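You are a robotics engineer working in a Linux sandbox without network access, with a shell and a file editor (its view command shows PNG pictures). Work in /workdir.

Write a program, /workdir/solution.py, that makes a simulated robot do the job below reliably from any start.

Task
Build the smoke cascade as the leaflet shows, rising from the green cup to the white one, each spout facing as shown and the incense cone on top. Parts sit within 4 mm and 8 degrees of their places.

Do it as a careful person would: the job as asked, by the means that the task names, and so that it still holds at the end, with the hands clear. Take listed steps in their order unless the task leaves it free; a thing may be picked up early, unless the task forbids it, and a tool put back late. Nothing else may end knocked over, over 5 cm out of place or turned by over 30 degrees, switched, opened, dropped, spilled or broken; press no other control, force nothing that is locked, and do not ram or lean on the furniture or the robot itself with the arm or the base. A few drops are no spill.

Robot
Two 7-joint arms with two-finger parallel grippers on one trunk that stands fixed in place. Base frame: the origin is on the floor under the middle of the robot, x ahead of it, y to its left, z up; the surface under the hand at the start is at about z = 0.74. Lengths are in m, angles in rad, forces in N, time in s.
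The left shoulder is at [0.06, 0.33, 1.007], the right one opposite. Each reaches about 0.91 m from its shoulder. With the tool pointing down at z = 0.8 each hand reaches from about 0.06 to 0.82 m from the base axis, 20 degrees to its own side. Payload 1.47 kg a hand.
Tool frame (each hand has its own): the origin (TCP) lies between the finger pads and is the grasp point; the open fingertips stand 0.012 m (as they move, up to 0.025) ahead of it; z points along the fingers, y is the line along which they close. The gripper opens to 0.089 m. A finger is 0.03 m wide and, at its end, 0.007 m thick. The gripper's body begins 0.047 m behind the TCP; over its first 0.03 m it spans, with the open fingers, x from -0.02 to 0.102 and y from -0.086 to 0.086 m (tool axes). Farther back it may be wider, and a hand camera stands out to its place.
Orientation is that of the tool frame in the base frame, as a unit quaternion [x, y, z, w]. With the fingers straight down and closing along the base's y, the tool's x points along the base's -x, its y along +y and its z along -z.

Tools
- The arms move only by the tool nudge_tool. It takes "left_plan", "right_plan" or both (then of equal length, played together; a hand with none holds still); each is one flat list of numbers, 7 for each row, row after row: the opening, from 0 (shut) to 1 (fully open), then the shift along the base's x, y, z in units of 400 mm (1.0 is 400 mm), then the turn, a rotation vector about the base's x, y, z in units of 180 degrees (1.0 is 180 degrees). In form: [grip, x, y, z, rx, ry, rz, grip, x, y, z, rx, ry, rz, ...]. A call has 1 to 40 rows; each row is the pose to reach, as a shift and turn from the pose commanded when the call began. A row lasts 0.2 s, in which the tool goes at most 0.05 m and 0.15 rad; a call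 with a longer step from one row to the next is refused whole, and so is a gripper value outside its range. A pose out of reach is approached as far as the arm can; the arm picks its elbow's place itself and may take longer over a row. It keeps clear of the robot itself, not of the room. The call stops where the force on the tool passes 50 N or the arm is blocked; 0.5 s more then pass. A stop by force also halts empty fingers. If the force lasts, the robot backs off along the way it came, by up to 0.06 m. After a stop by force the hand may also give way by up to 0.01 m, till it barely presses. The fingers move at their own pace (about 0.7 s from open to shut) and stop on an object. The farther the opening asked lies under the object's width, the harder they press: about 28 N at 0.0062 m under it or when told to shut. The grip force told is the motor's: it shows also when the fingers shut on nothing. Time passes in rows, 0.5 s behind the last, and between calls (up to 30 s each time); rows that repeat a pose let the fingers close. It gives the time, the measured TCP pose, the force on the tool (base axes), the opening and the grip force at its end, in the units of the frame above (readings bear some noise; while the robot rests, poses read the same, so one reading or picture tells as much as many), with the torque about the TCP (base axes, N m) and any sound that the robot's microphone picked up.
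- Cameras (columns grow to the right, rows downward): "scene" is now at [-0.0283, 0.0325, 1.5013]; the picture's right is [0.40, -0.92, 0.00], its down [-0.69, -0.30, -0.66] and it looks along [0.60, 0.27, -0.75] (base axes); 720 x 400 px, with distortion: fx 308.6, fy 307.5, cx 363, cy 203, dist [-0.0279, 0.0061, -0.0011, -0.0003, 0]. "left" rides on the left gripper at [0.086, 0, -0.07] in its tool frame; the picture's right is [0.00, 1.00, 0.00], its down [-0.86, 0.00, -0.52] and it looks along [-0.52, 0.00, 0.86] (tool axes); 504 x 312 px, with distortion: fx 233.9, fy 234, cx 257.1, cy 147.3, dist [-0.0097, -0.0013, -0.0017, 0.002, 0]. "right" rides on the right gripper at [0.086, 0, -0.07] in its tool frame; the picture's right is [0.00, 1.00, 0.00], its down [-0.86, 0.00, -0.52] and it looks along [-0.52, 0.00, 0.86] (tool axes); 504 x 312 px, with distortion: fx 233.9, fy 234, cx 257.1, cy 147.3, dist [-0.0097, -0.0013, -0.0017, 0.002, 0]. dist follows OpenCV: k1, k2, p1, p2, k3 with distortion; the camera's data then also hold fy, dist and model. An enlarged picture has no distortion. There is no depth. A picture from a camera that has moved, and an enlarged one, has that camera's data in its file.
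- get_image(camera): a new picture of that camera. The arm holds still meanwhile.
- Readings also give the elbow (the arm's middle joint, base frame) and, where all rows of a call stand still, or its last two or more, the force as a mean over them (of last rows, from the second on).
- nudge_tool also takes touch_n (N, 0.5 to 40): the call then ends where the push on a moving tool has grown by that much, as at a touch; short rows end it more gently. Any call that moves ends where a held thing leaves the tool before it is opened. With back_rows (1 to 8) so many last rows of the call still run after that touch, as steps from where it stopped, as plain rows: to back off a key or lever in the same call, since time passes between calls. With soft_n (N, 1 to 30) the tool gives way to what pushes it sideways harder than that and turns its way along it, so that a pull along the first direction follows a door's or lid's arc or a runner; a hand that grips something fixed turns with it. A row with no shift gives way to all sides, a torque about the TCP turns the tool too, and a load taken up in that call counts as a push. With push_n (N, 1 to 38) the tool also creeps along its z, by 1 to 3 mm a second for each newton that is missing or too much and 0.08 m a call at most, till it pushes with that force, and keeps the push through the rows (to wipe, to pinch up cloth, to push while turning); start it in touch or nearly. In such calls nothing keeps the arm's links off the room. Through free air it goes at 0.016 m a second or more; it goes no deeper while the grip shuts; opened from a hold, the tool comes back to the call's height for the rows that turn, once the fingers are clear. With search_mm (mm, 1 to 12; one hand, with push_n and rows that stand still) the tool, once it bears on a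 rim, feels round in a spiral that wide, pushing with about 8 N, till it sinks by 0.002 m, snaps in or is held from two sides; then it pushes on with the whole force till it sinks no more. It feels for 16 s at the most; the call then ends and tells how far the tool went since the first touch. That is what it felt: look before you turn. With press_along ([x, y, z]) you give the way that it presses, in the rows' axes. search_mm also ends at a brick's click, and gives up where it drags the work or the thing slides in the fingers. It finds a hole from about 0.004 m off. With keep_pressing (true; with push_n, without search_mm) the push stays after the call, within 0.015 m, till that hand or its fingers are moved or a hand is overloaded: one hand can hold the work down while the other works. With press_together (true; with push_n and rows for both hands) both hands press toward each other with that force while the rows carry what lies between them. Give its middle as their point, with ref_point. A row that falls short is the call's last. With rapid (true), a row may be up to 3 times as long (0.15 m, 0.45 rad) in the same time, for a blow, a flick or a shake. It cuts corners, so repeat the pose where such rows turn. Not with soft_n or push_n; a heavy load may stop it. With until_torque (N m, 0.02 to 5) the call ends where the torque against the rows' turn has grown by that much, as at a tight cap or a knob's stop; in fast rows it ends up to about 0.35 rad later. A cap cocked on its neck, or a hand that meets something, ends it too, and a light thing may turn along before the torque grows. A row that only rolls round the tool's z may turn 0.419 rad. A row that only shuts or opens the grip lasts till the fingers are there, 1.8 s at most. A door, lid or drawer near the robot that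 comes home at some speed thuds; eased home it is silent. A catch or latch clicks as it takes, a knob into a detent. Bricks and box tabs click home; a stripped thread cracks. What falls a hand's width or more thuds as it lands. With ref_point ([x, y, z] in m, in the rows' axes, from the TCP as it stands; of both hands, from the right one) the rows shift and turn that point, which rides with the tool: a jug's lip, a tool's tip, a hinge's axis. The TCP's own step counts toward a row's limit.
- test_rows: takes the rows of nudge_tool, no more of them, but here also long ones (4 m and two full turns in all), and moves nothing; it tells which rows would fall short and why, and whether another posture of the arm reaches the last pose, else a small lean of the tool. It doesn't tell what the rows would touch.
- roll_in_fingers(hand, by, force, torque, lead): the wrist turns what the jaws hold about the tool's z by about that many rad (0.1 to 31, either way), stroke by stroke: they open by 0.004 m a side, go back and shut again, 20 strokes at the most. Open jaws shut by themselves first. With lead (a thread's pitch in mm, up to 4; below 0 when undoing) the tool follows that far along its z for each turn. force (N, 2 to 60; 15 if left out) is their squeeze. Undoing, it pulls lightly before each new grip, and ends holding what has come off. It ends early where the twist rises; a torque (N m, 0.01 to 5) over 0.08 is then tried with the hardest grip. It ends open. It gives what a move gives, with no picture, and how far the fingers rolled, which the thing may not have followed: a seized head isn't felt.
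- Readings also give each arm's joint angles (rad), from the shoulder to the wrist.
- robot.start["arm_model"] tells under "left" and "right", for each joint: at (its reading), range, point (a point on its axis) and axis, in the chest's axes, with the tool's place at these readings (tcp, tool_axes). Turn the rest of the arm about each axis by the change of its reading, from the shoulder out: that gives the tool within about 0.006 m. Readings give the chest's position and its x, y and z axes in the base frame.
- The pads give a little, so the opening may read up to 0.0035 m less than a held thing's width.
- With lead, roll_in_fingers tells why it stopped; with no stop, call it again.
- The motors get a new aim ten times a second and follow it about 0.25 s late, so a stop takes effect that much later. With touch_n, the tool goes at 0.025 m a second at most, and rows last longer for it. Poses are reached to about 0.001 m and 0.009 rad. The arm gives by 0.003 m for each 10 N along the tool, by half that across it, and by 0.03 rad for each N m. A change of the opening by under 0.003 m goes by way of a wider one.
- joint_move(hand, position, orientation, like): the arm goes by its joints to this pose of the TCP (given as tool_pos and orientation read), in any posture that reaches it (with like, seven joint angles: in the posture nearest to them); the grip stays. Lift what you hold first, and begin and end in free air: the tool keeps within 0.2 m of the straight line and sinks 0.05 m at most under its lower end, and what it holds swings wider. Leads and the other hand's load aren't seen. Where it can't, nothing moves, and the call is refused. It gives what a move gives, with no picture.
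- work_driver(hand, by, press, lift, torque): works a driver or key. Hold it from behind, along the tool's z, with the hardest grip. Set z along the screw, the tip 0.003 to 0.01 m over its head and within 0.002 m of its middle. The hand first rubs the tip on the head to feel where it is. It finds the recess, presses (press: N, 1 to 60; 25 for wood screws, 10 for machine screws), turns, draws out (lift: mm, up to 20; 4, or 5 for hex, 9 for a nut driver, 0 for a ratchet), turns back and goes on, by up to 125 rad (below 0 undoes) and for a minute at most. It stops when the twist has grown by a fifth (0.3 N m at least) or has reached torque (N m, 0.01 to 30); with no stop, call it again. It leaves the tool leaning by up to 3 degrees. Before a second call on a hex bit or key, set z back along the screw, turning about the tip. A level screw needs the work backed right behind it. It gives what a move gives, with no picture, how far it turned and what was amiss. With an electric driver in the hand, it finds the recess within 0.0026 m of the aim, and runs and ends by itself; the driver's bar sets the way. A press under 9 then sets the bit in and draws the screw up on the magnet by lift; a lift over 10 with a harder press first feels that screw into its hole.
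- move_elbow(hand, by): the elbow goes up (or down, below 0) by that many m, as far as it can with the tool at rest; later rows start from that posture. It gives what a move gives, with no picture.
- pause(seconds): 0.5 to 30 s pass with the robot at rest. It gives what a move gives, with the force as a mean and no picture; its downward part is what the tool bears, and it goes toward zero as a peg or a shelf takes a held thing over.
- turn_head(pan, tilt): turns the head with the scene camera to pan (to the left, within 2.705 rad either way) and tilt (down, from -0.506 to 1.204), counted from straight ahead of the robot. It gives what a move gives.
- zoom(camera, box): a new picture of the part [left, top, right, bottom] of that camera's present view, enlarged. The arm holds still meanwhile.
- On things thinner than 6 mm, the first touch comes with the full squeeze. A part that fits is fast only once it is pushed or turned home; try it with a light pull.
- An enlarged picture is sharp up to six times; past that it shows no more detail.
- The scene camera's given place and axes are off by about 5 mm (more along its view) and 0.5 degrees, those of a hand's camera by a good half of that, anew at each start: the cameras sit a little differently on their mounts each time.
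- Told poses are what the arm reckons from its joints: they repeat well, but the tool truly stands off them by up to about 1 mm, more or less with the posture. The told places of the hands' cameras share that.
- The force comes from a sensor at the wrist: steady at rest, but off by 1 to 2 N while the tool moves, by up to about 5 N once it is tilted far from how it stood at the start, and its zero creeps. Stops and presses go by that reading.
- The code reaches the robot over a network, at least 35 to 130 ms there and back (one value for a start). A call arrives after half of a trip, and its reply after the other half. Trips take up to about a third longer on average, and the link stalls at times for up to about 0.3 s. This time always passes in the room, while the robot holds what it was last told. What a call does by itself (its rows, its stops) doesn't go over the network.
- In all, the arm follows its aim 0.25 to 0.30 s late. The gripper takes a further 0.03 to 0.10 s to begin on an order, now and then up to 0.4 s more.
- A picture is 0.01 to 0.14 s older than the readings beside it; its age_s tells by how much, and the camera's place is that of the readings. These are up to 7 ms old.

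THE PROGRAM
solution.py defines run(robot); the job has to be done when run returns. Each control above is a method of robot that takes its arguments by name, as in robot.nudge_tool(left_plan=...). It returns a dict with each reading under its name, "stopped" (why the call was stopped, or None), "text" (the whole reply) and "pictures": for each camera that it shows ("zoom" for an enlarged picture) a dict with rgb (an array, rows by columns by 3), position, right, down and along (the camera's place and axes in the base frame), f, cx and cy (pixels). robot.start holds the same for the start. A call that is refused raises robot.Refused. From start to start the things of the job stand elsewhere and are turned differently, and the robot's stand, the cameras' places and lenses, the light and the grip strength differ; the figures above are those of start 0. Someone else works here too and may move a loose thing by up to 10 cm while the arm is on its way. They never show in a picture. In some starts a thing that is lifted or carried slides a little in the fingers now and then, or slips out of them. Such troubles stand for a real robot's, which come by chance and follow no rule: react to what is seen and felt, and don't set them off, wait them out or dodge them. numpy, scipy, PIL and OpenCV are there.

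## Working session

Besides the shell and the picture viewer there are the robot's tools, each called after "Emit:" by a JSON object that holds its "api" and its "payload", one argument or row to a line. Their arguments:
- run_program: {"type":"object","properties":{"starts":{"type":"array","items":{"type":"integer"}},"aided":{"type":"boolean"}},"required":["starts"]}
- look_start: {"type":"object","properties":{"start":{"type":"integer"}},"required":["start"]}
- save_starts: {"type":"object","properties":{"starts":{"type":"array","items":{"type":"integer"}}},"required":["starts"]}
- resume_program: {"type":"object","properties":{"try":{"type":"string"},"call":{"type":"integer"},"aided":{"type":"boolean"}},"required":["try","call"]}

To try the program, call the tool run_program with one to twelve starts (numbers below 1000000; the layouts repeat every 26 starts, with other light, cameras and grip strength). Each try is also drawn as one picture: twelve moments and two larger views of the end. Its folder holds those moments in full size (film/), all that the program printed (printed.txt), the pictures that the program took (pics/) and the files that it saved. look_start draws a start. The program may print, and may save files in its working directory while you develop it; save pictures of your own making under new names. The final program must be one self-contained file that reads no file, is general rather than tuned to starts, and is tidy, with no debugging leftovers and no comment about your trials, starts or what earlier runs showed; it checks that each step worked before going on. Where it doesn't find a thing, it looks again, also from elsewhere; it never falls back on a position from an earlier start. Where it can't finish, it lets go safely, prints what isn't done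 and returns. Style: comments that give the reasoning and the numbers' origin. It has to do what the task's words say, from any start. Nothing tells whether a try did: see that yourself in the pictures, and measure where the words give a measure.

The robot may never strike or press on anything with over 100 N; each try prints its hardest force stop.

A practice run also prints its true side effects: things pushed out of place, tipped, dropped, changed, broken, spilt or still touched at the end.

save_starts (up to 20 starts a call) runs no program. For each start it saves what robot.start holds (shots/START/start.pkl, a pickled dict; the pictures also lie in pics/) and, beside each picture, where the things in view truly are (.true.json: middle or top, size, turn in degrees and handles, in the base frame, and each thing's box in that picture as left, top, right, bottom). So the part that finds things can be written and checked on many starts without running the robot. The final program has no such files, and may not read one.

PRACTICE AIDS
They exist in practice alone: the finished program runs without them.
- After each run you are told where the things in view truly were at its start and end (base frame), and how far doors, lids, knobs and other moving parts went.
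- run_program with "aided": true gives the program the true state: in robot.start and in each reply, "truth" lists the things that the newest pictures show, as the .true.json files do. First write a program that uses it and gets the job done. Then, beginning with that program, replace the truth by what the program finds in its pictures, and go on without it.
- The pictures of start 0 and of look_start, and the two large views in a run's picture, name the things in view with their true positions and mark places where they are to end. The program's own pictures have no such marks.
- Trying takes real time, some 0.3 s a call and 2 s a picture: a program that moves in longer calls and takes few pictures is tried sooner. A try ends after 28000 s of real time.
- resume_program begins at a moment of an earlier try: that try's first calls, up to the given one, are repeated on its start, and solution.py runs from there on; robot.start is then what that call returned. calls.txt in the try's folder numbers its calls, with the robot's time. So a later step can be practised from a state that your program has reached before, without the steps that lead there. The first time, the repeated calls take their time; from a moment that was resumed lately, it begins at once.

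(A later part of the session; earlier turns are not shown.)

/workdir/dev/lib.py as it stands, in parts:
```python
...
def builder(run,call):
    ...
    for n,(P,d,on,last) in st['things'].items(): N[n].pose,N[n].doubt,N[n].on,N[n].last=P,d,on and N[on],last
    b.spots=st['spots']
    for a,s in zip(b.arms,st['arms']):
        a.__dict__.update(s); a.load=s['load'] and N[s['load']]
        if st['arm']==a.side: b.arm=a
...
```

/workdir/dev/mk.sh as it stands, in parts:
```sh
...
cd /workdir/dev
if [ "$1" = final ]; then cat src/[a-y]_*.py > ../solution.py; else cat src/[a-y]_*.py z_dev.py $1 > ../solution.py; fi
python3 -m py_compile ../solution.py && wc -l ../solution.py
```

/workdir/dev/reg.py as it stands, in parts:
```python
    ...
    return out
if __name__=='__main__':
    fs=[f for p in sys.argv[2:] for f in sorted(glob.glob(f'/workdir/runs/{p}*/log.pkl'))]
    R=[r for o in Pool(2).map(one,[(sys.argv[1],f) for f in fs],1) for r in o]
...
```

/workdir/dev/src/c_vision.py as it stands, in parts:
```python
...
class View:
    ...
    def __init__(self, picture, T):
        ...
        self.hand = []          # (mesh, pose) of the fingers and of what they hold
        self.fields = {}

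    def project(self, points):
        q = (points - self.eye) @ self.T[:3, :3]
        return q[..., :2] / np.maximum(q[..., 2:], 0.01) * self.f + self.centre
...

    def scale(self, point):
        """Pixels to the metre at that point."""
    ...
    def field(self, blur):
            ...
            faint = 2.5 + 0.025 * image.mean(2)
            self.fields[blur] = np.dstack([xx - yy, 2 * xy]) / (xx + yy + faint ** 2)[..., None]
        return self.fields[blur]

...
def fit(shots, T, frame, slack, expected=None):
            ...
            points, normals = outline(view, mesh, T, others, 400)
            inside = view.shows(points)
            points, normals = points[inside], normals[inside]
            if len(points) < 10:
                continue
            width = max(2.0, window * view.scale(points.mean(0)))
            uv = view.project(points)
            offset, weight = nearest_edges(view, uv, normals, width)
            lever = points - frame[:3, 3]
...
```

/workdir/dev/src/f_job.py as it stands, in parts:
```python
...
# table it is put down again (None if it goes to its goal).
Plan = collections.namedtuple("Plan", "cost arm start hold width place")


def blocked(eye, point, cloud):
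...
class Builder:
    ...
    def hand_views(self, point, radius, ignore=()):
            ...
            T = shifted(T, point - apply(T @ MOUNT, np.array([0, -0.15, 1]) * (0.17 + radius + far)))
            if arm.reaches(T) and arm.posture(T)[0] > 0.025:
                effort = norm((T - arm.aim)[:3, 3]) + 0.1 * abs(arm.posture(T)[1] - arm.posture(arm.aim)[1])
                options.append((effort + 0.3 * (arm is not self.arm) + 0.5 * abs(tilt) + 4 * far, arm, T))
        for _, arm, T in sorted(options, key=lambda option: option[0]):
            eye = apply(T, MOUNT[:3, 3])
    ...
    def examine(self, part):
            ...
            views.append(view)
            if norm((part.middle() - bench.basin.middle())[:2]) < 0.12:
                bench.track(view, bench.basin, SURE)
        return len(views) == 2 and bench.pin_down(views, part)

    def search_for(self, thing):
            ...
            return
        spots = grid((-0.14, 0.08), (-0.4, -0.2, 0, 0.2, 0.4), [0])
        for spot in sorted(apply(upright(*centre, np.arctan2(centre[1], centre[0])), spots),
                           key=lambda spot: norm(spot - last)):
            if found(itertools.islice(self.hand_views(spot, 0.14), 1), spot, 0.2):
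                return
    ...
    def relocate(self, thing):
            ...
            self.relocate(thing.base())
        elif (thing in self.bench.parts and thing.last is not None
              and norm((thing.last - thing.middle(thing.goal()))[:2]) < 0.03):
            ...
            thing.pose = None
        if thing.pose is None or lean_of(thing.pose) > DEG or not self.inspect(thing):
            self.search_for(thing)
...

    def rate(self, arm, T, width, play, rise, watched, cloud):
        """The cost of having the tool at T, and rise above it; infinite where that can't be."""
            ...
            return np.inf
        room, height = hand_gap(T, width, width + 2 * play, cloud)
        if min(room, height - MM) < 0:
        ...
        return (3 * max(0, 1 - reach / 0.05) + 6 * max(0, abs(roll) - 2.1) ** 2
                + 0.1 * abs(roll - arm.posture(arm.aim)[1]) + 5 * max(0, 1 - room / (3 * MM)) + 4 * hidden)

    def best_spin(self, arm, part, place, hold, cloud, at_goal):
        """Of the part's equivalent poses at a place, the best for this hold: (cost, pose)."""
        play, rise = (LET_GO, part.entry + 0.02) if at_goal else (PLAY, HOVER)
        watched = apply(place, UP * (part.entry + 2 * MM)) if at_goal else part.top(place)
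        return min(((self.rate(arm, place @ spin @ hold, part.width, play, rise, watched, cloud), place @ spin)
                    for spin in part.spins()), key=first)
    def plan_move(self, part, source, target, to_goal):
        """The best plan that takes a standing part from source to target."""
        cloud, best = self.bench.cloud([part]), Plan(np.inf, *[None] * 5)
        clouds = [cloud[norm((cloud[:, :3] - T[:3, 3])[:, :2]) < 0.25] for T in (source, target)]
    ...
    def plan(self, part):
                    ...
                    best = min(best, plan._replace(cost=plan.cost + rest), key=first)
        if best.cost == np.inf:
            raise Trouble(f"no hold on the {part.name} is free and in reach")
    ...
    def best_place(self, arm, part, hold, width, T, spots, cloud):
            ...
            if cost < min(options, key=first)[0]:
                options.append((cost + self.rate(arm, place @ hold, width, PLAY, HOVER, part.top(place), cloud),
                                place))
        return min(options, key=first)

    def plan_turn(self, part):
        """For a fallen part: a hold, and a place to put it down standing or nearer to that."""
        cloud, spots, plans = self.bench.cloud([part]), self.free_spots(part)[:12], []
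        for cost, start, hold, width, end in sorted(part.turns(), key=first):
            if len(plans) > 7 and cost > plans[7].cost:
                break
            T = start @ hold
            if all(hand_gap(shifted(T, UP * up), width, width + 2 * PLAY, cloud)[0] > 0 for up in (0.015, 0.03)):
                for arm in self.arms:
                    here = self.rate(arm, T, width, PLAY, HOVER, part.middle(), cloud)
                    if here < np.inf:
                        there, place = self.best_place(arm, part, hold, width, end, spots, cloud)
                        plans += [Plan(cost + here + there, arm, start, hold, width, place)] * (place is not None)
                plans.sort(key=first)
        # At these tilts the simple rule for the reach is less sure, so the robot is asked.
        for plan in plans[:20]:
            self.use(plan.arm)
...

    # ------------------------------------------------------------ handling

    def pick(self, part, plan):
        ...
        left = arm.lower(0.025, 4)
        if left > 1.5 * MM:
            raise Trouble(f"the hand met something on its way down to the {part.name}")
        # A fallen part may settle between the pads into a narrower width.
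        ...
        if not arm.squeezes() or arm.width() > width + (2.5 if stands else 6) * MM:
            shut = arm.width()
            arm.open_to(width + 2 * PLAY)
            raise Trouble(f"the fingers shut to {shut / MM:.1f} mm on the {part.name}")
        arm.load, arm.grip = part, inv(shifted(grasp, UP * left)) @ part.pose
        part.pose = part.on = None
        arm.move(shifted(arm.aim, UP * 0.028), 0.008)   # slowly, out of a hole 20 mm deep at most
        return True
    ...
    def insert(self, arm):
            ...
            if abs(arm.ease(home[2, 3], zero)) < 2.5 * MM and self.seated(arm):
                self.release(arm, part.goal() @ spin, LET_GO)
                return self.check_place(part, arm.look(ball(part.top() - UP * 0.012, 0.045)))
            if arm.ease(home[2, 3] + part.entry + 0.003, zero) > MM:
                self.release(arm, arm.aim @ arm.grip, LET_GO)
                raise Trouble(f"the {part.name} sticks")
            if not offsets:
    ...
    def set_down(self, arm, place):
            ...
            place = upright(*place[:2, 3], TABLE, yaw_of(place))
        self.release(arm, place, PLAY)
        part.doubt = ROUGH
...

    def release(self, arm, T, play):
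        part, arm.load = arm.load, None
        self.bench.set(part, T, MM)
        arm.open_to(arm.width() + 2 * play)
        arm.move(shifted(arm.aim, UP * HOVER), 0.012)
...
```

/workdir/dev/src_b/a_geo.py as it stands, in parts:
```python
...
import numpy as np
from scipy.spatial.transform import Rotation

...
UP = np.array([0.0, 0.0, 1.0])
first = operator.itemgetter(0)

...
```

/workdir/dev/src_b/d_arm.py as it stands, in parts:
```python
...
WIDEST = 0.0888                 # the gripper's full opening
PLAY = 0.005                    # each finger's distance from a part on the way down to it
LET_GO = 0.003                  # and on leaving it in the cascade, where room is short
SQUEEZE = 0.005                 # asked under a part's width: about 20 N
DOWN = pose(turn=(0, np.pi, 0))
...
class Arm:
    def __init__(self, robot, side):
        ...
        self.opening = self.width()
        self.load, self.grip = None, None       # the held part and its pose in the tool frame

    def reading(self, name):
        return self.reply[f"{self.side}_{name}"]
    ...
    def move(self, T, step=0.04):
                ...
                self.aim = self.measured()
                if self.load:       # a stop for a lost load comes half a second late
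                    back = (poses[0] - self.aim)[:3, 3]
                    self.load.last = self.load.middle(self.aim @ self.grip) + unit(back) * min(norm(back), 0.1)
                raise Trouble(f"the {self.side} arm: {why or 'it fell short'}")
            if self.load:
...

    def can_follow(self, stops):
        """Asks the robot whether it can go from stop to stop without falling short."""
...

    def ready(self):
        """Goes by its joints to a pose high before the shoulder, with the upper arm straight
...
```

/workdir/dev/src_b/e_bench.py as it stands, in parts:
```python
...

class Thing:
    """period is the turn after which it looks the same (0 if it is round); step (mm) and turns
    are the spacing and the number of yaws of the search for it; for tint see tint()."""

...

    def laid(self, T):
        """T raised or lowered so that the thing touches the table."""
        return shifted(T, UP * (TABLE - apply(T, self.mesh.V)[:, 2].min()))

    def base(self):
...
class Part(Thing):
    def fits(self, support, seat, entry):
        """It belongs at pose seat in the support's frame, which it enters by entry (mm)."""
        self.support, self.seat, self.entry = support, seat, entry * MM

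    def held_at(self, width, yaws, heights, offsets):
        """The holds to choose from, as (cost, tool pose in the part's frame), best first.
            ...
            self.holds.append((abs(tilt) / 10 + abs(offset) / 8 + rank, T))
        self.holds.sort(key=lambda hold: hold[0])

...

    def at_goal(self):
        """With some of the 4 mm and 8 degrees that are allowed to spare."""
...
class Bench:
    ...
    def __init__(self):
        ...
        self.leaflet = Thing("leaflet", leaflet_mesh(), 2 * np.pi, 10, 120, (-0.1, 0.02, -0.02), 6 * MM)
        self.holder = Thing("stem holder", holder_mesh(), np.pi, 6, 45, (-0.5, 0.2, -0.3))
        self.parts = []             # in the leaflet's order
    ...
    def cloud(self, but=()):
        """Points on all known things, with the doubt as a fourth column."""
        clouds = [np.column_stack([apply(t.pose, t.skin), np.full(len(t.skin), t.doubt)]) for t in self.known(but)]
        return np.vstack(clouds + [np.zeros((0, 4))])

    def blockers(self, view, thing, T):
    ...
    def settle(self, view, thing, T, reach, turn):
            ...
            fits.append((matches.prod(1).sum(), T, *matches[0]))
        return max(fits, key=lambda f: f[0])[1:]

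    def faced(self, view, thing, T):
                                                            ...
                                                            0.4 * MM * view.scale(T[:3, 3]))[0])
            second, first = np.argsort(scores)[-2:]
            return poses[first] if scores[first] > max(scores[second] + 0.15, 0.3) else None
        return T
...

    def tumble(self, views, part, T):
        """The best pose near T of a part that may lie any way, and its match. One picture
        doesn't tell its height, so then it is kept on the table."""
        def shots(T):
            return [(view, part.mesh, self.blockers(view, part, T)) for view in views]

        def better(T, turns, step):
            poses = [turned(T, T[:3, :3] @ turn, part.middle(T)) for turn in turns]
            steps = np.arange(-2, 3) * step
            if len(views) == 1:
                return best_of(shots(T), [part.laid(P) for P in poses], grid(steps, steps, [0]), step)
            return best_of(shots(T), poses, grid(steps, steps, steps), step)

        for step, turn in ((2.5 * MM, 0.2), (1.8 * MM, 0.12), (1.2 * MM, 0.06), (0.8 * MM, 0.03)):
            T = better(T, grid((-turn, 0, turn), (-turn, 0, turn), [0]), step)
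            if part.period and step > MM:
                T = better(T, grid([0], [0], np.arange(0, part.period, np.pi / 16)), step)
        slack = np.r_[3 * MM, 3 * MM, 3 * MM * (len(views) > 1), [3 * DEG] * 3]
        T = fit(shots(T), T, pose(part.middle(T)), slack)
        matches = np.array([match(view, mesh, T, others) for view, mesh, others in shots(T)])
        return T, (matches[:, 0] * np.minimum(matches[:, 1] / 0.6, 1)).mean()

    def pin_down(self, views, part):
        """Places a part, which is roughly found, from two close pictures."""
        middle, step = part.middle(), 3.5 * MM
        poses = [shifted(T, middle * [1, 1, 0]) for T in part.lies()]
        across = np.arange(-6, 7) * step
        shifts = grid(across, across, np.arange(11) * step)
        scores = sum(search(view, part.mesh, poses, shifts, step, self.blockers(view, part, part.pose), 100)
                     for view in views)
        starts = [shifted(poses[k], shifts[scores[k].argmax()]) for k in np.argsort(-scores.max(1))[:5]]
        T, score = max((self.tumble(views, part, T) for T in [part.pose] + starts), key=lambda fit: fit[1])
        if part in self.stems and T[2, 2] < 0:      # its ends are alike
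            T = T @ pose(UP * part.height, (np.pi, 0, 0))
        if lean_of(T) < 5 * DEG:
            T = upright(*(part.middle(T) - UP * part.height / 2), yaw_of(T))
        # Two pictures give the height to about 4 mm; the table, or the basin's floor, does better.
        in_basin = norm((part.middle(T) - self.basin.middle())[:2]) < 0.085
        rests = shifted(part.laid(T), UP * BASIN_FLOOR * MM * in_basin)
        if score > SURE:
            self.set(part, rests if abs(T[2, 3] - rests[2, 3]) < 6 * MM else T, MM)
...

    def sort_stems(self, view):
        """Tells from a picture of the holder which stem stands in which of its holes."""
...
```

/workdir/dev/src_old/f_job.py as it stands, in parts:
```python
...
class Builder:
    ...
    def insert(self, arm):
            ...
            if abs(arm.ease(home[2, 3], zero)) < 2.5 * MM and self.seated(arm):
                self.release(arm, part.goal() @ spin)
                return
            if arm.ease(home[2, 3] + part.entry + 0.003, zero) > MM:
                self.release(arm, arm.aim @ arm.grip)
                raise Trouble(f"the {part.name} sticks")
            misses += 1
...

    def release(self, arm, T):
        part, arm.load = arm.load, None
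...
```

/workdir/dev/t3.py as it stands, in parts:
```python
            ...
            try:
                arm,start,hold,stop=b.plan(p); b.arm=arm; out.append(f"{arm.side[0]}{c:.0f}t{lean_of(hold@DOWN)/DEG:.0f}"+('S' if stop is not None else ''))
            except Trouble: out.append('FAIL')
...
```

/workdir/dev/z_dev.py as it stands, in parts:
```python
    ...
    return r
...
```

View /workdir/dev/v.png

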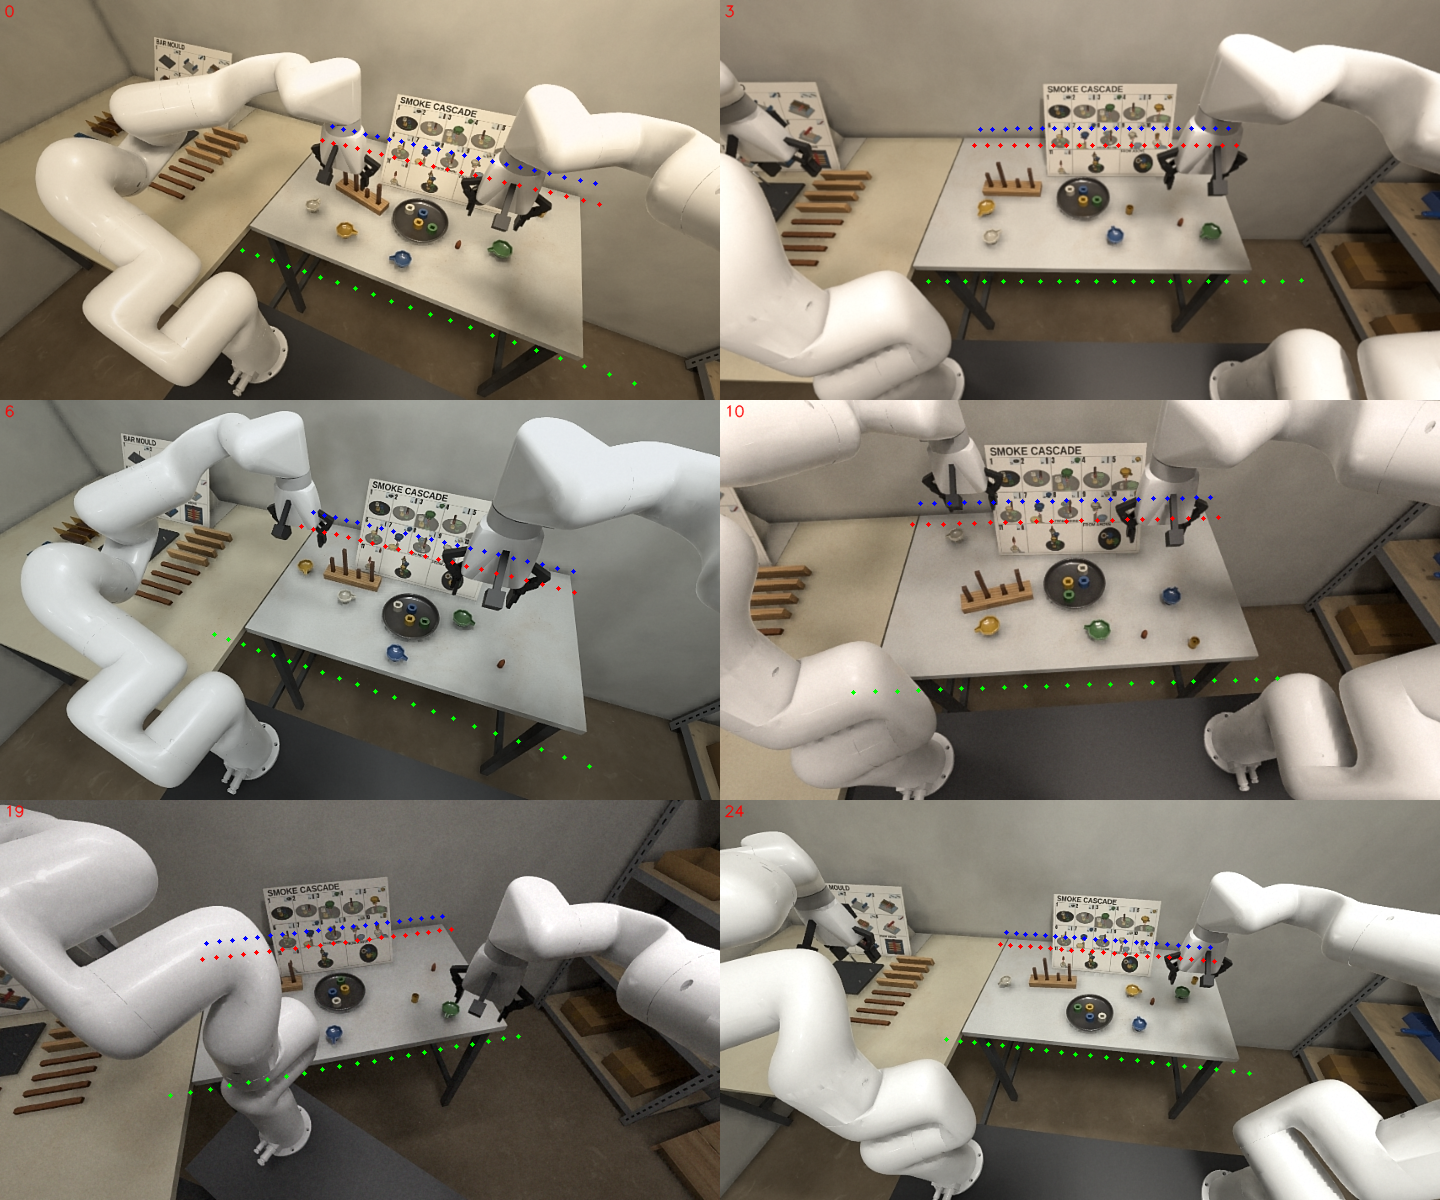

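```bash
cd /workdir/dev; rm -rf src_b; cp -r src src_b; python3 - <<'E'
from ed import *
# ---- vision: struck-out edges
sub('src/c_vision.py',"""        self.fields = {}

    def project""","""        self.fields = {}
        self.free = np.full(self.rgb.shape[:2], 1e3, np.float32)     # px from edges struck out

    def project""")
sub('src/c_vision.py',"""    def scale(self, point):""","""    def without(self, outlines):
        \"\"\"This view with all edges struck out that lie on the outlines (points, margin).\"\"\"
        view, free = copy.copy(self), np.ones(self.free.shape, np.uint8)
        for points, margin in outlines:
            for point in points[self.shows(points)]:
                centre = [int(x) for x in self.project(point).round()]
                cv2.circle(free, centre, round(margin * self.scale(point)), 0, -1)
        view.fields, view.free = {}, cv2.distanceTransform(free, cv2.DIST_L2, 3)
        return view

    def scale(self, point):""")
sub('src/c_vision.py',"""            self.fields[blur] = np.dstack([xx - yy, 2 * xy]) / (xx + yy + faint ** 2)[..., None]
""","""            strength = (self.free > blur) / (xx + yy + faint ** 2)
            self.fields[blur] = np.dstack([xx - yy, 2 * xy]) * strength[..., None]
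""")
sub('src/c_vision.py',"""    inside = view.shows(points)
    if inside.sum() < 10:
        return 0.0, 0.0
    blur = 0.25 * MM * view.scale(points.mean(0))
    return agreement(view, points[inside], normals[inside], np.zeros((1, 3)), blur)[0], inside.sum() / whole""",
"""    inside = view.shows(points)
    if inside.any():
        inside &= sample(view.free, view.project(points)) > 2
    if inside.sum() < 10:
        return 0.0, 0.0
    points, normals, blur = points[inside], normals[inside], 0.25 * MM * view.scale(points.mean(0))
    return agreement(view, points, normals, np.zeros((1, 3)), blur)[0], len(points) / whole""")

# ---- bench
sub('src/a_geo.py',"from scipy.spatial.transform","from scipy.spatial import cKDTree\nfrom scipy.spatial.transform")
sub('src/e_bench.py','''    def laid(self, T):
        """T raised or lowered so that the thing touches the table."""
        return shifted(T, UP * (TABLE - apply(T, self.mesh.V)[:, 2].min()))
''','''    def bottom(self, T):
        return apply(T, self.mesh.V)[:, 2].min()

    def laid(self, T, level=TABLE):
        """T raised or lowered so that the thing touches that level."""
        return shifted(T, UP * (level - self.bottom(T)))
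''')
sub('src/e_bench.py',"""        self.support, self.seat, self.entry = support, seat, entry * MM
""","""        self.support, self.seat, self.entry = support, seat, entry * MM
        self.origin = None          # the pose from which it was last taken up
""")
sub('src/e_bench.py',"""    def at_goal(self):""","""    def seats_near(self, point, reach):
        \"\"\"Where a part that was lost there may have dropped straight in.\"\"\"
        return [T for T in (self.goal(), self.origin)
                if T is not None and norm((self.middle(T) - point)[:2]) < reach]

    def at_goal(self):""")
sub('src/e_bench.py',"""        clouds = [np.column_stack([apply(t.pose, t.skin), np.full(len(t.skin), t.doubt)]) for t in self.known(but)]
        return np.vstack(clouds + [np.zeros((0, 4))])
""","""        skins = [(apply(t.pose, t.skin), t.doubt) for t in self.known(but)]
        if self.leaflet.pose is not None:
            skins.append((apply(self.leaflet.pose, WALL), 0.01))
        return np.vstack([np.insert(skin, 3, doubt, 1) for skin, doubt in skins] + [np.zeros((0, 4))])

    def on_table(self, points):
        if self.leaflet.pose is None:
            return np.ones(len(points), bool)
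        own = apply(inv(self.leaflet.pose), points)[:, :2]
        return ((own > TABLE_TOP[0]) & (own < TABLE_TOP[1])).all(1)

    def unexplained(self, view, part):
        \"\"\"A view without the edges of the other things, since a side of the holder looks much
        like a stem. A hand's camera puts them right to 2 mm, the head's to 10 mm.\"\"\"
        margin = 2 * MM if view.hand else 10 * MM
        return view.without((outline(view, t.mesh, t.pose, self.blockers(view, t, t.pose), 800)[0], margin)
                            for t in self.known([part]) if view.shows(apply(t.pose, t.skin)).any())
""")
sub('src/e_bench.py',"""

class Thing:""","""
# In the leaflet's frame, by the head's pictures: the table's corners with 0.07 m to spare for
# where the leaflet stands on it, and the wall behind it.
TABLE_TOP = (-0.45, -0.54), (0.2, 0.54)
WALL = grid([0.21], np.arange(-0.9, 0.9, 0.025), np.arange(0, 0.5, 0.025))


class Thing:""")
between('src/e_bench.py',"    def tumble(self","    def sort_stems",'''    def tumble(self, views, part, T):
        """The best pose near T of a part that may lie any way, and its match. One picture
        doesn't tell its height, so then it is kept on its level."""
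        level, single = part.bottom(T), len(views) == 1

        def shots(T):
            return [(view, part.mesh, self.blockers(view, part, T)) for view in views]

        def better(T, turns, step):
            poses = [turned(T, T[:3, :3] @ turn, part.middle(T)) for turn in turns]
            steps = np.arange(-2, 3) * step
            if single:
                poses = [part.laid(P, level) for P in poses]
            return best_of(shots(T), poses, grid(steps, steps, [0] if single else steps), step)

        for step, turn in ((2.5 * MM, 0.2), (1.8 * MM, 0.12), (1.2 * MM, 0.06), (0.8 * MM, 0.03)):
            T = better(T, grid((-turn, 0, turn), (-turn, 0, turn), [0]), step)
            if part.period and step > MM:
                T = better(T, grid([0], [0], np.arange(0, part.period, np.pi / 16)), step)
        slack = np.r_[3 * MM, 3 * MM, 3 * MM * (not single), [3 * DEG] * 3]
        T = fit(shots(T), T, pose(part.middle(T)), slack)
        scores, shares = np.array([match(view, mesh, T, others) for view, mesh, others in shots(T)]).T
        # A scrap of an outline matches too easily, so it counts for less.
        return T, scores @ shares / max(shares.sum(), 0.6 if single else 0.9)

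    def pin_down(self, views, part):
        """Places a part, which is roughly found, from two close pictures."""
        views, step = [self.unexplained(view, part) for view in views], 3.5 * MM
        poses = [shifted(T, part.middle() * [1, 1, 0]) for T in part.lies()]
        across = np.arange(-6, 7) * step
        shifts = grid(across, across, np.arange(11) * step)
        scores = sum(search(view, part.mesh, poses, shifts, step, self.blockers(view, part, part.pose), 100)
                     for view in views)
        starts = [shifted(poses[k], shifts[scores[k].argmax()]) for k in np.argsort(-scores.max(1))[:5]]
        T, score = max((self.tumble(views, part, T) for T in [part.pose] + starts), key=second)
        if score > SURE:
            self.set(part, self.at_rest(part, T), MM)
        return score > SURE

    def at_rest(self, part, T):
        """Two pictures give a height to about 4 mm and a lean to a few degrees. What the part
        must be resting on tells them better."""
        middle, is_stem = part.middle(T), part in self.stems
        if is_stem and T[2, 2] < 0:     # its ends are alike
            T = T @ pose(UP * part.height, (np.pi, 0, 0))
        if lean_of(T) < 5 * DEG:
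            T = upright(*(middle - UP * part.height / 2), yaw_of(T))
            for seat in part.seats_near(middle, 5 * MM):
                if abs(T[2, 3] - seat[2, 3]) < 5 * MM:
                    return part.laid(T, seat[2, 3])
        floor = TABLE + BASIN_FLOOR * MM * (norm((middle - self.basin.middle())[:2]) < 0.08)
        others = self.cloud([part])[:, :3]
        others = cKDTree(others[others[:, 2] > floor + 3 * MM])
        alone = others.query(apply(T, part.skin))[0].min() > 5 * MM
        if alone and is_stem and lean_of(T) > 70 * DEG:     # then it lies flat on one side
            T = turned(T, swing(T[:3, 2], T[:3, 2] * [1, 1, 0]), middle)
            side = max([*T[:3, :2].T, *-T[:3, :2].T], key=lambda normal: normal[2])
            T = turned(T, swing(side, UP), middle)
        return part.laid(T, floor) if part.bottom(T) < floor + (8 if alone else 3) * MM else T

    def candidates(self, view, thing, poses, cells):
        """Those poses, shifted by one of cells, where the picture's edges suit the thing,
        best first."""
        cells = cells[view.shows(cells + UP * (TABLE + 0.015))]
        # Within a tile the thing is seen from nearly the same side, so one outline will do.
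        tiles = np.round(cells[:, :2] / (0.4 * (view.eye[2] - TABLE))) @ [1, 1000]
        best, which = np.zeros(len(cells)), np.zeros(len(cells), int)
        for tile in (tiles == k for k in np.unique(tiles)):
            middle = cells[tile].mean(0)
            scores = search(view, thing.mesh, [shifted(T, middle) for T in poses], cells[tile] - middle,
                            thing.step, count=100)
            best[tile], which[tile] = scores.max(0), scores.argmax(0)
        apart = min(0.5 * thing.radius, 0.02 if thing in self.parts else 1)
        while len(best) and best.max() > 0.25:
            k = best.argmax()
            yield shifted(poses[which[k]], cells[k])
            best[norm(cells - cells[k]) < apart] = 0

    def find(self, views, thing, centre, reach, fallen=False):
        """Searches the table in these pictures for a thing, by its edges and its colour."""
        cells = level_grid(reach, thing.step) + [*centre[:2], 0]
        cells = cells[(norm((cells - centre)[:, :2]) < reach) & self.on_table(cells)]
        poses = [upright(0, 0, TABLE, yaw) for yaw in thing.yaws]
        if fallen:                      # it may also lie on the holder or across the basin
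            views, poses = [self.unexplained(view, thing) for view in views], list(thing.lies())
            under = cKDTree(self.cloud([self.leaflet, *self.parts])[:, :2]).query(cells[:, :2])[0] < 0.01
            cells = np.vstack([cells, cells[under] + UP * self.holder.height])
        elif thing is self.leaflet:     # it faces the robot
            poses = [T for T in poses if T[:2, 0] @ unit(centre[:2]) > 0.6]
        elif thing.pose is not None:    # pushed aside, it isn't turned half round
            poses = [T @ spin for T in poses for spin in thing.spins()]
            poses = [T for T in poses if T[:, 0] @ thing.pose[:, 0] > 0.2]
        # Light changes the brightness most. A fallen part shows other faces, so it gets more leeway.
        leeway, found = np.array([0.7, 0.17, 0.25]) * (1.4 if fallen else 1), [(0, None, None)]
        for view in views:
            for T in itertools.islice(self.candidates(view, thing, poses, cells), 40 if fallen else 15):
                others = self.blockers(view, thing, T)
                if ((abs(tint(view, thing, T, others) - thing.tint) > leeway).any()
                        or not in_sight(view.eye, thing.top(T)[None], others)[0]):
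                    continue
                if fallen:
                    T, score = self.tumble([view], thing, T)
                else:
                    turn = thing.period / len(thing.yaws)
                    T, score, share = self.settle(view, thing, T, 1.5 * thing.step, turn)
                    score *= min(share / 0.7, 1)
                found.append((score, T, view))
                if score > SURE + 0.1 * fallen:
                    break
        score, T, view = max(found, key=first)
        if score > GOOD:
            faced = None if fallen else self.faced(view, thing, T)
            self.set(thing, T if faced is None else faced, ROUGH)
        return score > GOOD

''')
sub('src/a_geo.py',"first = operator.itemgetter(0)","first, second = operator.itemgetter(0), operator.itemgetter(1)")
sub('src/e_bench.py',"""            second, first = np.argsort(scores)[-2:]
            return poses[first] if scores[first] > max(scores[second] + 0.15, 0.3) else None""","""            next_best, best = np.argsort(scores)[-2:]
            return poses[best] if scores[best] > max(scores[next_best] + 0.15, 0.3) else None""")
sub('src/e_bench.py',"return max(fits, key=lambda f: f[0])[1:]","return max(fits, key=first)[1:]")
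sub('src/e_bench.py',"self.holds.sort(key=lambda hold: hold[0])","self.holds.sort(key=first)")

# ---- arm
sub('src/d_arm.py',"""PLAY = 0.005                    # each finger's distance from a part on the way down to it
LET_GO = 0.003                  # and on leaving it in the cascade, where room is short
""","""PLAY = 0.0035                   # each finger's distance from a part before and after holding it
""")
between('src/d_arm.py',"    def can_follow","    def ready",'''    def failures_near(self, T):
        return sum(norm((T - F)[:3, 3]) < 0.06 and norm(turn_between(T, F)) < 0.2 for F in self.failed)

''')
sub('src/d_arm.py',"""        self.load, self.grip = None, None       # the held part and its pose in the tool frame
""","""        self.load, self.grip = None, None       # the held part and its pose in the tool frame
        self.failed = []            # poses that it didn't get to, or that gave no hold
""")
sub('src/d_arm.py',"""                if self.load:       # a stop for a lost load comes half a second late
                    back = (poses[0] - self.aim)[:3, 3]
                    self.load.last = self.load.middle(self.aim @ self.grip) + unit(back) * min(norm(back), 0.1)
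""","""                if self.load and not self.squeezes():   # a stop for a lost load comes 0.5 s late
                    back = (poses[0] - self.aim)[:3, 3]
                    self.load.last = self.load.middle(self.aim @ self.grip) + unit(back) * min(norm(back), 0.1)
                else:
                    self.failed.append(T)
""")

# ---- job
sub('src/f_job.py',"""            if arm.reaches(T) and arm.posture(T)[0] > 0.025:""","""            if arm.reaches(T) and arm.posture(T)[0] > 0.025 and not arm.failures_near(T):""")
sub('src/f_job.py',"sorted(options, key=lambda option: option[0])","sorted(options, key=first)")
sub('src/f_job.py',"""            if norm((part.middle() - bench.basin.middle())[:2]) < 0.12:
                bench.track(view, bench.basin, SURE)
""","""            for base in bench.known(bench.parts + [bench.leaflet]):
                if norm((part.middle() - base.middle())[:2]) < 0.12:
                    bench.track(view, base, SURE)
""")
sub('src/f_job.py',"""        spots = grid((-0.14, 0.08), (-0.4, -0.2, 0, 0.2, 0.4), [0])
        for spot in sorted(apply(upright(*centre, np.arctan2(centre[1], centre[0])), spots),
                           key=lambda spot: norm(spot - last)):
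""","""        spots = level_grid(0.6, 0.2) + centre
        spots = spots[bench.on_table(spots) & (norm(spots - centre) < 0.55)]
        for spot in sorted(spots, key=lambda spot: norm(spot - last)):
""")
between('src/f_job.py',"        elif (thing in self.bench.parts and thing.last","        if thing.pose is None or lean_of","""        elif thing in self.bench.parts and thing.origin is not None:
            known = thing.pose
            for thing.pose in thing.seats_near(thing.last, 0.03):
                if self.examine(thing):
                    return
            thing.pose = known
""")
sub('src/f_job.py',"def rate(self, arm, T, width, play, rise, watched, cloud):","def rate(self, arm, T, width, rise, watched, cloud):")
sub('src/f_job.py',"hand_gap(T, width, width + 2 * play, cloud)","hand_gap(T, width, width + 2 * PLAY, cloud)")
sub('src/f_job.py',"""                + 0.1 * abs(roll - arm.posture(arm.aim)[1]) + 5 * max(0, 1 - room / (3 * MM)) + 4 * hidden)""",
"""                + 0.1 * abs(roll - arm.posture(arm.aim)[1]) + 5 * max(0, 1 - room / (3 * MM))
                + 4 * hidden + 10 * arm.failures_near(T))""")
sub('src/f_job.py',"play, rise = (LET_GO, part.entry + 0.02) if at_goal else (PLAY, HOVER)","rise = part.entry + 0.02 if at_goal else HOVER")
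sub('src/f_job.py',"part.width, play, rise, watched","part.width, rise, watched")
sub('src/f_job.py',"width, PLAY, HOVER, part.top(place), cloud),\n                                place))","width, HOVER, part.top(place), cloud), place))")
sub('src/f_job.py',"width, PLAY, HOVER, part.middle()","width, HOVER, part.middle()")
between('src/f_job.py','''    def plan_turn(self''',"    # ------------------------------------------------------------ handling",'''    def plan_turn(self, part):
        """For a fallen part: a hold, and a place to put it down standing or nearer to that."""
        cloud, spots, best = self.bench.cloud([part]), self.free_spots(part)[:12], NO_PLAN
        for (cost, start, hold, width, end), arm in itertools.product(sorted(part.turns(), key=first), self.arms):
            if cost < best.cost:
                T = start @ hold
                cost += self.rate(arm, T, width, HOVER, part.middle(), cloud)
            if cost < best.cost and all(hand_gap(shifted(T, UP * up), width, width + 2 * PLAY, cloud)[0] > 0
                                        for up in (0.015, 0.03)):
                there, place = self.best_place(arm, part, hold, width, end, spots, cloud)
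                best = min(best, Plan(cost + there, arm, start, hold, width, place), key=first)
        if best is NO_PLAN:
            raise Trouble(f"the {part.name} lies where no hold on it is free and in reach")
        return best

''')
sub('src/f_job.py',"""Plan = collections.namedtuple("Plan", "cost arm start hold width place")
""","""Plan = collections.namedtuple("Plan", "cost arm start hold width place")
NO_PLAN = Plan(np.inf, *[None] * 5)
""")
sub('src/f_job.py',"self.bench.cloud([part]), Plan(np.inf, *[None] * 5)","self.bench.cloud([part]), NO_PLAN")
sub('src/f_job.py',"if best.cost == np.inf:","if best is NO_PLAN:")
sub('src/f_job.py',"""        if left > 1.5 * MM:
            raise""","""        if left > (1.5 if stands else 4) * MM:      # there the fingertips go down to the table
            arm.failed.append(grasp)
            raise""")
sub('src/f_job.py',"""            shut = arm.width()
""","""            shut = arm.width()
            arm.failed.append(grasp)
""")
sub('src/f_job.py',"        part.pose = part.on = None\n","        part.origin, part.pose, part.on = part.pose, None, None\n")
sub('src/f_job.py',"self.release(arm, part.goal() @ spin, LET_GO)","self.release(arm, part.goal() @ spin)")
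sub('src/f_job.py',"""                self.release(arm, arm.aim @ arm.grip, LET_GO)
                raise""","""                self.release(arm, arm.aim @ arm.grip)
                raise""")
sub('src/f_job.py',"self.release(arm, arm.aim @ arm.grip, LET_GO)","self.release(arm, arm.aim @ arm.grip)")
sub('src/f_job.py',"self.release(arm, place, PLAY)","self.release(arm, place)")
sub('src/f_job.py',"def release(self, arm, T, play):","def release(self, arm, T):")
sub('src/f_job.py',"arm.width() + 2 * play","arm.width() + 2 * PLAY")
between('z_dev.py',"@_wrap(Arm,'can_follow')","@_wrap(Arm,'lower')","")
sub('t3.py',"arm,start,hold,stop=b.plan(p);","_,arm,start,hold,_,stop=b.plan(p);")
sub('lib.py',"    b.spots=st['spots']\n","    b.spots=st['spots']\n    for n,P in st.get('origins',{}).items(): N[n].origin=P\n")
sub('z_dev.py',"spots=b.spots,","spots=b.spots,origins={p.name:p.origin for p in b.bench.parts},")
E
grep -n "LET_GO" src/*; ./mk.sh x6.py; time python3 t3.py 'range(26)'
```

```text
1841 ../solution.py
0 L l1t0      r1t0      l1t0      l0t0      l1t0      l0t0      l0t0      l0t0      r4t16     l1t0      1
1 - l1t0      r1t0      l1t0      l1t0      l1t0      l0t0      l0t0      l2t16     l0t0      r1t0      0
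2 - l1t0      r1t0      l2t8      l1t8      l2t16     r2t8      l4t24     r2t16     r4t16     r5t16     9
3 L l1t0      r1t0      l1t0      l0t0      l1t0      l0t0      l0t0      l0t0      l0t0      r2t8      1
4 - l1t0      r1t0      l1t0      l0t0      l1t8      l1t8      l1t0      l1t0      r5t16     r5t16     6
5 - l2t8      r1t0      l2t0      l1t0      l3t0      r1t0      l1t0      l0t0      l0t0      r1t0      1
6 L l1t0      l0t0      l1t0      l0t0      l1t0      l0t0      l0t0      l0t0      r5t24     l1t0      1
7 - l1t0      r1t0      l1t0      l0t0      l1t0      r1t8      l1t0      l0t0      l0t0      r3t8      2
8 L l1t0      r1t0      l4t24     l0t0      l1t0      l0t0      l3t24     l0t0      r1t0      r0t0      1
9 - l1t0      r1t0      l1t0      l0t0      l1t8      l1t8      l0t0      l1t0      l2t8      r7t24     4
10 L l1t0      l0t0      l1t0      l0t0      l1t0      r1t0      l1t0      l0t0      l0t0      l0t0      0
11 - l3t8      r3t0      l2t8      l1t8      l2t16     r3t16     l4t33     l2t16     r6t24     l4t8      9
12 - l1t0      r1t0      l1t0      l0t0      l1t0      r1t0      l1t0      l0t0      l0t0      r3t8      2
13 - l1t0      r1t0      l1t0      r1t0      l2t8      r1t8      l1t0      l0t0      l0t0      l7t16     2
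14 - l1t0      r1t0      l1t0      l0t0      l1t0      l0t0      l0t0      l0t0      r4t8      r3t8      2
15 - l1t0      r2t8      l1t0      l0t0      l2t8      l2t24     l3t8      l2t16     l2t8      r10t16S   10
16 - l1t0      l0t0      l1t0      l1t8      l1t0      l0t0      l0t0      l0t0      l0t0      l0t0      0
17 - l1t0      r3t0      l1t0      l0t0      l1t0      r3t16     l1t0      l0t0      l5t24     r8t24     5
18 - l5t33     r1t0      l4t24     l1t0      l3t24     l0t0      l3t24     l0t0      r1t0      r0t0      1
19 L l1t0      l0t0      l2t0      l1t8      l1t0      l1t8      l1t0      l2t16     l0t0      l3t8      2
20 L l2t0      r1t0      l1t0      l0t0      l2t8      r1t0      l2t8      l2t0      r1t0      r0t0      1
21 - l1t0      l0t0      l1t0      l2t16     l1t0      l0t0      l0t0      l2t16     l0t0      l2t8      1
22 - l2t8      r1t0      l4t0      l0t0      l2t8      r1t0      l2t0      l0t0      r1t0      r0t0      1
23 - l2t8      r2t16     l1t0      l0t0      l2t16     rinft0S   l3t8      l2t8      l4t16     l2t8      8
24 L l2t0      r2t0      l1t0      r1t0      l3t8      l0t0      l1t0      l0t0      r4t16     r0t0      2
25 - l1t0      r1t0      l1t0      l0t0      l1t0      r2t8      l1t0      l0t0      l0t0      l0t0      0
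real	1m22.790s
user	1m21.715s
sys	0m0.157s
```

```bash
cd /workdir/dev; python3 - <<'E'
from ed import *
sub('src/e_bench.py',"""        return view.without((outline(view, t.mesh, t.pose, self.blockers(view, t, t.pose), 800)[0], margin)
                            for t in self.known([part]) if view.shows(apply(t.pose, t.skin)).any())""",
"""        others = [t for t in self.known([part]) if view.shows(apply(t.pose, t.skin)).any()]
        return view.without([outline(view, t.mesh, t.pose, count=800)[0] for t in others], margin)""")
sub('src/c_vision.py',"""    def without(self, outlines):
        \"\"\"This view with all edges struck out that lie on the outlines (points, margin).\"\"\"
        view, free = copy.copy(self), np.ones(self.free.shape, np.uint8)
        for points, margin in outlines:""","""    def without(self, outlines, margin):
        \"\"\"This view with all edges struck out that lie within margin of the outlines.\"\"\"
        view, free = copy.copy(self), np.ones(self.free.shape, np.uint8)
        for points in outlines:""")
E
cat > reg2.py <<'E'
# re-run logged fallen searches / pin-downs: python3 reg2.py find|pin PATTERN...
from reg import *
def one2(a):
    kind,f,k=a; L=pickle.load(open(f,'rb')); B=Bench(); V=L['vis']; run=f.split('/')[3]; out=[]; i=0; n=0
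    while i<len(V):
        d=V[i]; grp=[d]
        while i+len(grp)<len(V) and V[i+len(grp)]['kind']==d['kind'] and V[i+len(grp)]['t']==d['t'] and V[i+len(grp)]['name']==d['name']: grp.append(V[i+len(grp)])
        i0=i; i+=len(grp)
        if d['kind']!=kind or d['name'] in('basin','leaflet','stem holder'): continue
        n+=1
        if n%2!=k: continue
        views=[restore(g,B)[2] for g in grp]; N={t.name:t for t in B.things}; t=N[d['name']]; x=None
        for g in V[i0:i0+6]:
            if g['name']==d['name']: x=x or true_of(g,d['name'])
        t0=time.time(); res=[]; B.tumble=lambda *a:(res.append(Bench.tumble(B,*a)),res[-1])[1]
        ok=B.find(views,t,*d['extra'],fallen=True) if kind=='find' else B.pin_down(views,t)
        T,m=max(res,key=second,default=(np.eye(4),0)); T=t.pose if ok else T
        e=lambda T:'?' if x is None else '-' if T is None else f"{norm(apply(T,t.corners.mean(0))-x['centre'])*1000:.0f}"
        print(f"{run[1:3]}/{run[-2:]}:{i0} {t.name:13} v{len(views)} {'OK' if ok else 'no'} m{m:.2f} n{len(res)} err {e(T)} (was {e(d.get('out'))}) lean {lean_of(T)/DEG:.0f}/{x and round(x['tilt'])} z{(t.bottom(T)-TABLE)*1000:.0f}/{x and round((x['foot_top_z'][0]-TABLE)*1000)} {time.time()-t0:.0f}s",flush=True)
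if __name__=='__main__':
    fs=[f for p in sys.argv[2:] for f in sorted(glob.glob(f'/workdir/runs/{p}*/log.pkl'))]
    Pool(2).map(one2,[(sys.argv[1],f,k) for f in fs for k in(0,1)],1)
E
export OMP_NUM_THREADS=1 OPENBLAS_NUM_THREADS=1; time timeout 550 python3 reg2.py pin 025 024 | sort -t: -k1,1 -k2,2n
```

```text
24/40:60 white cup     v2 no m0.28 n6 err 125 (was 150) lean 80/0 z-14/0 3s
24/40:63 white cup     v2 OK m0.72 n6 err 1 (was 4) lean 0/0 z0/0 3s
24/41:20 green cup     v2 OK m0.72 n6 err 2 (was 0) lean 6/0 z0/0 4s
24/41:26 green cup     v2 OK m0.80 n6 err 1 (was 0) lean 0/0 z0/0 5s
24/48:25 short stem    v2 no m0.29 n6 err 59 (was 61) lean 85/0 z-1/0 2s
24/48:31 short stem    v2 OK m0.85 n6 err 1 (was 4) lean 0/0 z0/0 2s
24/48:59 yellow cup    v2 OK m0.84 n6 err 1 (was 4) lean 0/0 z0/0 3s
24/48:65 yellow cup    v2 OK m0.85 n6 err 1 (was 4) lean 0/0 z0/0 3s
25/27:13 shortest stem v2 OK m0.78 n6 err 1 (was 1) lean 90/90 z0/0 2s
25/27:17 shortest stem v2 OK m0.83 n6 err 1 (was 0) lean 90/90 z0/0 2s
25/27:29 green cup     v2 OK m0.81 n6 err 2 (was 2) lean 0/0 z0/0 3s
25/27:33 green cup     v2 OK m0.77 n6 err 2 (was 2) lean 36/35 z0/-17 5s
25/27:45 short stem    v2 no m0.31 n6 err 5 (was 0) lean 12/0 z1/0 3s
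25/27:57 yellow cup    v2 no m0.49 n6 err 22 (was 50) lean 59/180 z-14/8 6s
25/27:60 yellow cup    v2 no m0.24 n6 err 141 (was 136) lean 89/180 z25/8 4s
25/27:68 yellow cup    v2 OK m0.81 n6 err 2 (was 4) lean 180/180 z10/8 6s
25/27:72 yellow cup    v2 OK m0.74 n6 err 2 (was 2) lean 55/54 z0/-13 3s
25/27:86 long stem     v2 OK m0.87 n6 err 2 (was 3) lean 90/90 z0/0 2s
25/27:89 long stem     v2 OK m0.82 n6 err 1 (was 7) lean 90/90 z0/0 2s
25/27:94 long stem     v2 OK m0.88 n6 err 1 (was 1) lean 90/90 z0/0 2s
25/27:105 blue cup      v2 OK m0.79 n6 err 3 (was 3) lean 58/57 z0/-12 5s
25/27:116 longest stem  v2 OK m0.81 n6 err 1 (was 1) lean 0/0 z0/0 3s
25/27:140 white cup     v2 OK m0.66 n6 err 1 (was 1) lean 180/180 z0/0 5s
25/27:143 white cup     v2 OK m0.76 n6 err 3 (was 2) lean 61/60 z0/-11 3s
25/27:160 collar        v2 OK m0.85 n6 err 1 (was 1) lean 90/89 z0/0 1s
25/27:172 incense cone  v2 OK m0.86 n6 err 1 (was 1) lean 0/0 z0/0 1s
25/30:17 shortest stem v2 no m0.17 n6 err 80 (was 75) lean 77/90 z9/24 2s
25/30:23 shortest stem v2 no m0.16 n6 err 55 (was 76) lean 41/90 z0/24 2s
25/30:29 shortest stem v2 no m0.16 n6 err 76 (was 76) lean 72/90 z6/24 2s
25/30:35 shortest stem v2 no m0.15 n6 err 51 (was 76) lean 31/90 z3/24 2s
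25/30:41 shortest stem v2 no m0.23 n6 err 86 (was 77) lean 103/90 z-3/24 2s
25/30:44 shortest stem v2 no m0.10 n6 err 82 (was 74) lean 70/90 z3/24 2s
25/36:13 shortest stem v2 OK m0.78 n6 err 1 (was 4) lean 0/0 z9/8 2s
25/36:27 green cup     v2 OK m0.65 n6 err 2 (was 2) lean 52/51 z0/-14 5s
25/36:42 short stem    v2 OK m0.85 n6 err 2 (was 4) lean 73/107 z10/8 4s
25/36:47 short stem    v2 OK m0.78 n6 err 1 (was 4) lean 73/107 z9/8 4s
25/36:52 short stem    v2 OK m0.76 n6 err 1 (was 4) lean 73/107 z9/8 3s
25/36:57 short stem    v2 OK m0.75 n6 err 2 (was 4) lean 74/107 z10/8 3s
25/36:62 short stem    v2 OK m0.73 n6 err 2 (was 4) lean 74/107 z10/8 4s
25/36:67 short stem    v2 OK m0.76 n6 err 1 (was 4) lean 73/107 z9/8 4s
25/45:12 shortest stem v2 OK m0.83 n6 err 0 (was 1) lean 90/90 z0/0 2s
25/45:15 shortest stem v2 OK m0.83 n6 err 0 (was 0) lean 90/90 z0/0 3s
25/45:18 shortest stem v2 OK m0.85 n6 err 0 (was 1) lean 90/90 z0/0 3s
25/45:21 shortest stem v2 OK m0.80 n6 err 0 (was 0) lean 90/90 z0/0 3s
25/45:24 shortest stem v2 OK m0.82 n6 err 0 (was 0) lean 90/90 z0/0 3s
25/45:27 shortest stem v2 OK m0.86 n6 err 1 (was 1) lean 90/90 z0/0 1s
25/45:40 green cup     v2 OK m0.69 n6 err 1 (was 1) lean 180/180 z0/0 5s
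25/45:43 green cup     v2 OK m0.68 n6 err 0 (was 0) lean 180/180 z0/0 4s
25/45:46 green cup     v2 OK m0.77 n6 err 10 (was 4) lean 59/59 z0/-27 3s
25/45:59 short stem    v2 OK m0.86 n6 err 2 (was 0) lean 90/90 z0/-1 3s
25/45:62 short stem    v2 OK m0.85 n6 err 2 (was 1) lean 90/90 z0/-1 1s
25/45:76 yellow cup    v2 OK m0.72 n6 err 3 (was 3) lean 0/1 z11/7 6s
25/45:88 long stem     v2 OK m0.79 n6 err 2 (was 15) lean 11/11 z21/18 4s
25/45:92 long stem     v2 OK m0.65 n6 err 0 (was 3) lean 0/0 z8/8 4s
25/45:99 blue cup      v2 no m0.34 n6 err 63 (was 70) lean 98/20 z24/-1 7s
25/45:104 blue cup      v2 no m0.23 n6 err 57 (was 67) lean 65/20 z8/-1 7s
25/45:112 blue cup      v2 OK m0.64 n6 err 6 (was 3) lean 13/20 z14/-1 7s
25/45:117 blue cup      v2 OK m0.61 n6 err 9 (was 2) lean 20/20 z9/-1 7s
25/45:122 blue cup      v2 OK m0.65 n6 err 9 (was 5) lean 17/20 z9/-1 7s
25/45:127 blue cup      v2 no m0.20 n6 err 56 (was 54) lean 96/20 z25/-1 7s
25/45:130 blue cup      v2 no m0.26 n6 err 359 (was 358) lean 57/20 z2/-1 3s
25/45:133 blue cup      v2 no m0.19 n6 err 288 (was 294) lean 98/20 z13/-1 3s
25/45:136 blue cup      v2 no m0.26 n6 err 505 (was 516) lean 64/20 z-13/-1 3s
25/45:139 blue cup      v2 no m0.26 n6 err 483 (was 495) lean 82/20 z-3/-1 3s
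25/45:143 blue cup      v2 no m0.25 n6 err 487 (was 488) lean 87/20 z7/-1 3s
25/45:146 blue cup      v2 no m0.20 n6 err 530 (was 522) lean 95/20 z9/-1 3s
25/45:149 blue cup      v2 no m0.23 n6 err 470 (was 476) lean 71/20 z-15/-1 3s
25/45:152 blue cup      v2 no m0.21 n6 err 554 (was 553) lean 76/20 z29/-1 3s
25/45:160 blue cup      v2 OK m0.62 n6 err 5 (was 3) lean 13/20 z12/-1 7s
25/45:164 blue cup      v2 no m0.18 n6 err 259 (was 265) lean 94/20 z11/-1 3s
25/45:167 blue cup      v2 no m0.15 n6 err 233 (was 250) lean 96/20 z18/-1 3s
25/45:172 blue cup      v2 no m0.24 n6 err 115 (was 133) lean 98/20 z5/-1 6s
25/45:177 blue cup      v2 OK m0.76 n6 err 3 (was 3) lean 22/20 z10/-1 7s
25/45:182 blue cup      v2 no m0.25 n6 err 36 (was 55) lean 52/20 z9/-1 7s
25/45:186 blue cup      v2 no m0.26 n6 err 488 (was 485) lean 100/20 z-19/-1 3s
25/45:189 blue cup      v2 no m0.22 n6 err 490 (was 526) lean 55/20 z12/-1 3s
25/45:193 blue cup      v2 no m0.19 n6 err 491 (was 486) lean 61/20 z-7/-1 3s
real	2m24.290s
user	4m37.265s
sys	0m1.677s
```

```bash
cd /workdir/dev; python3 show2.py 025_start27:45,46,57 025_start45:46,47,117; ./d.sh 025_start45 | grep -A4 'v46 pin'
```

```text
 319.3 #212 v46 pin green cup T 2.4s lean59 up-8.7 err [0.8 -3.4 0.6] 59.8 tt 59 59:0.76 59:0.77 48:0.46 153:0.22 168:0.23 65:0.71
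 319.3 #213 PLAN green cup left c-1.6 w57 tilt36 post[100.5 2.2] -> [520. 200.] tilt-23 lean0 2.1s
 331.5 #219 lower 25.0 left -0.1 F[0.0, -0.1, 0.0] side[0.4 0.2]
 342.7 #225 lower 30.0 left 12.4 F[0.5, -0.2, 0.2] touch side[-0.1 0.5]
 348.6 #230 v48 track green cup T m0.80 sh1.00 d[-0.4 -1.9] -38.9 err [1.4 1.5 0.2] -0.2 tt 0
```

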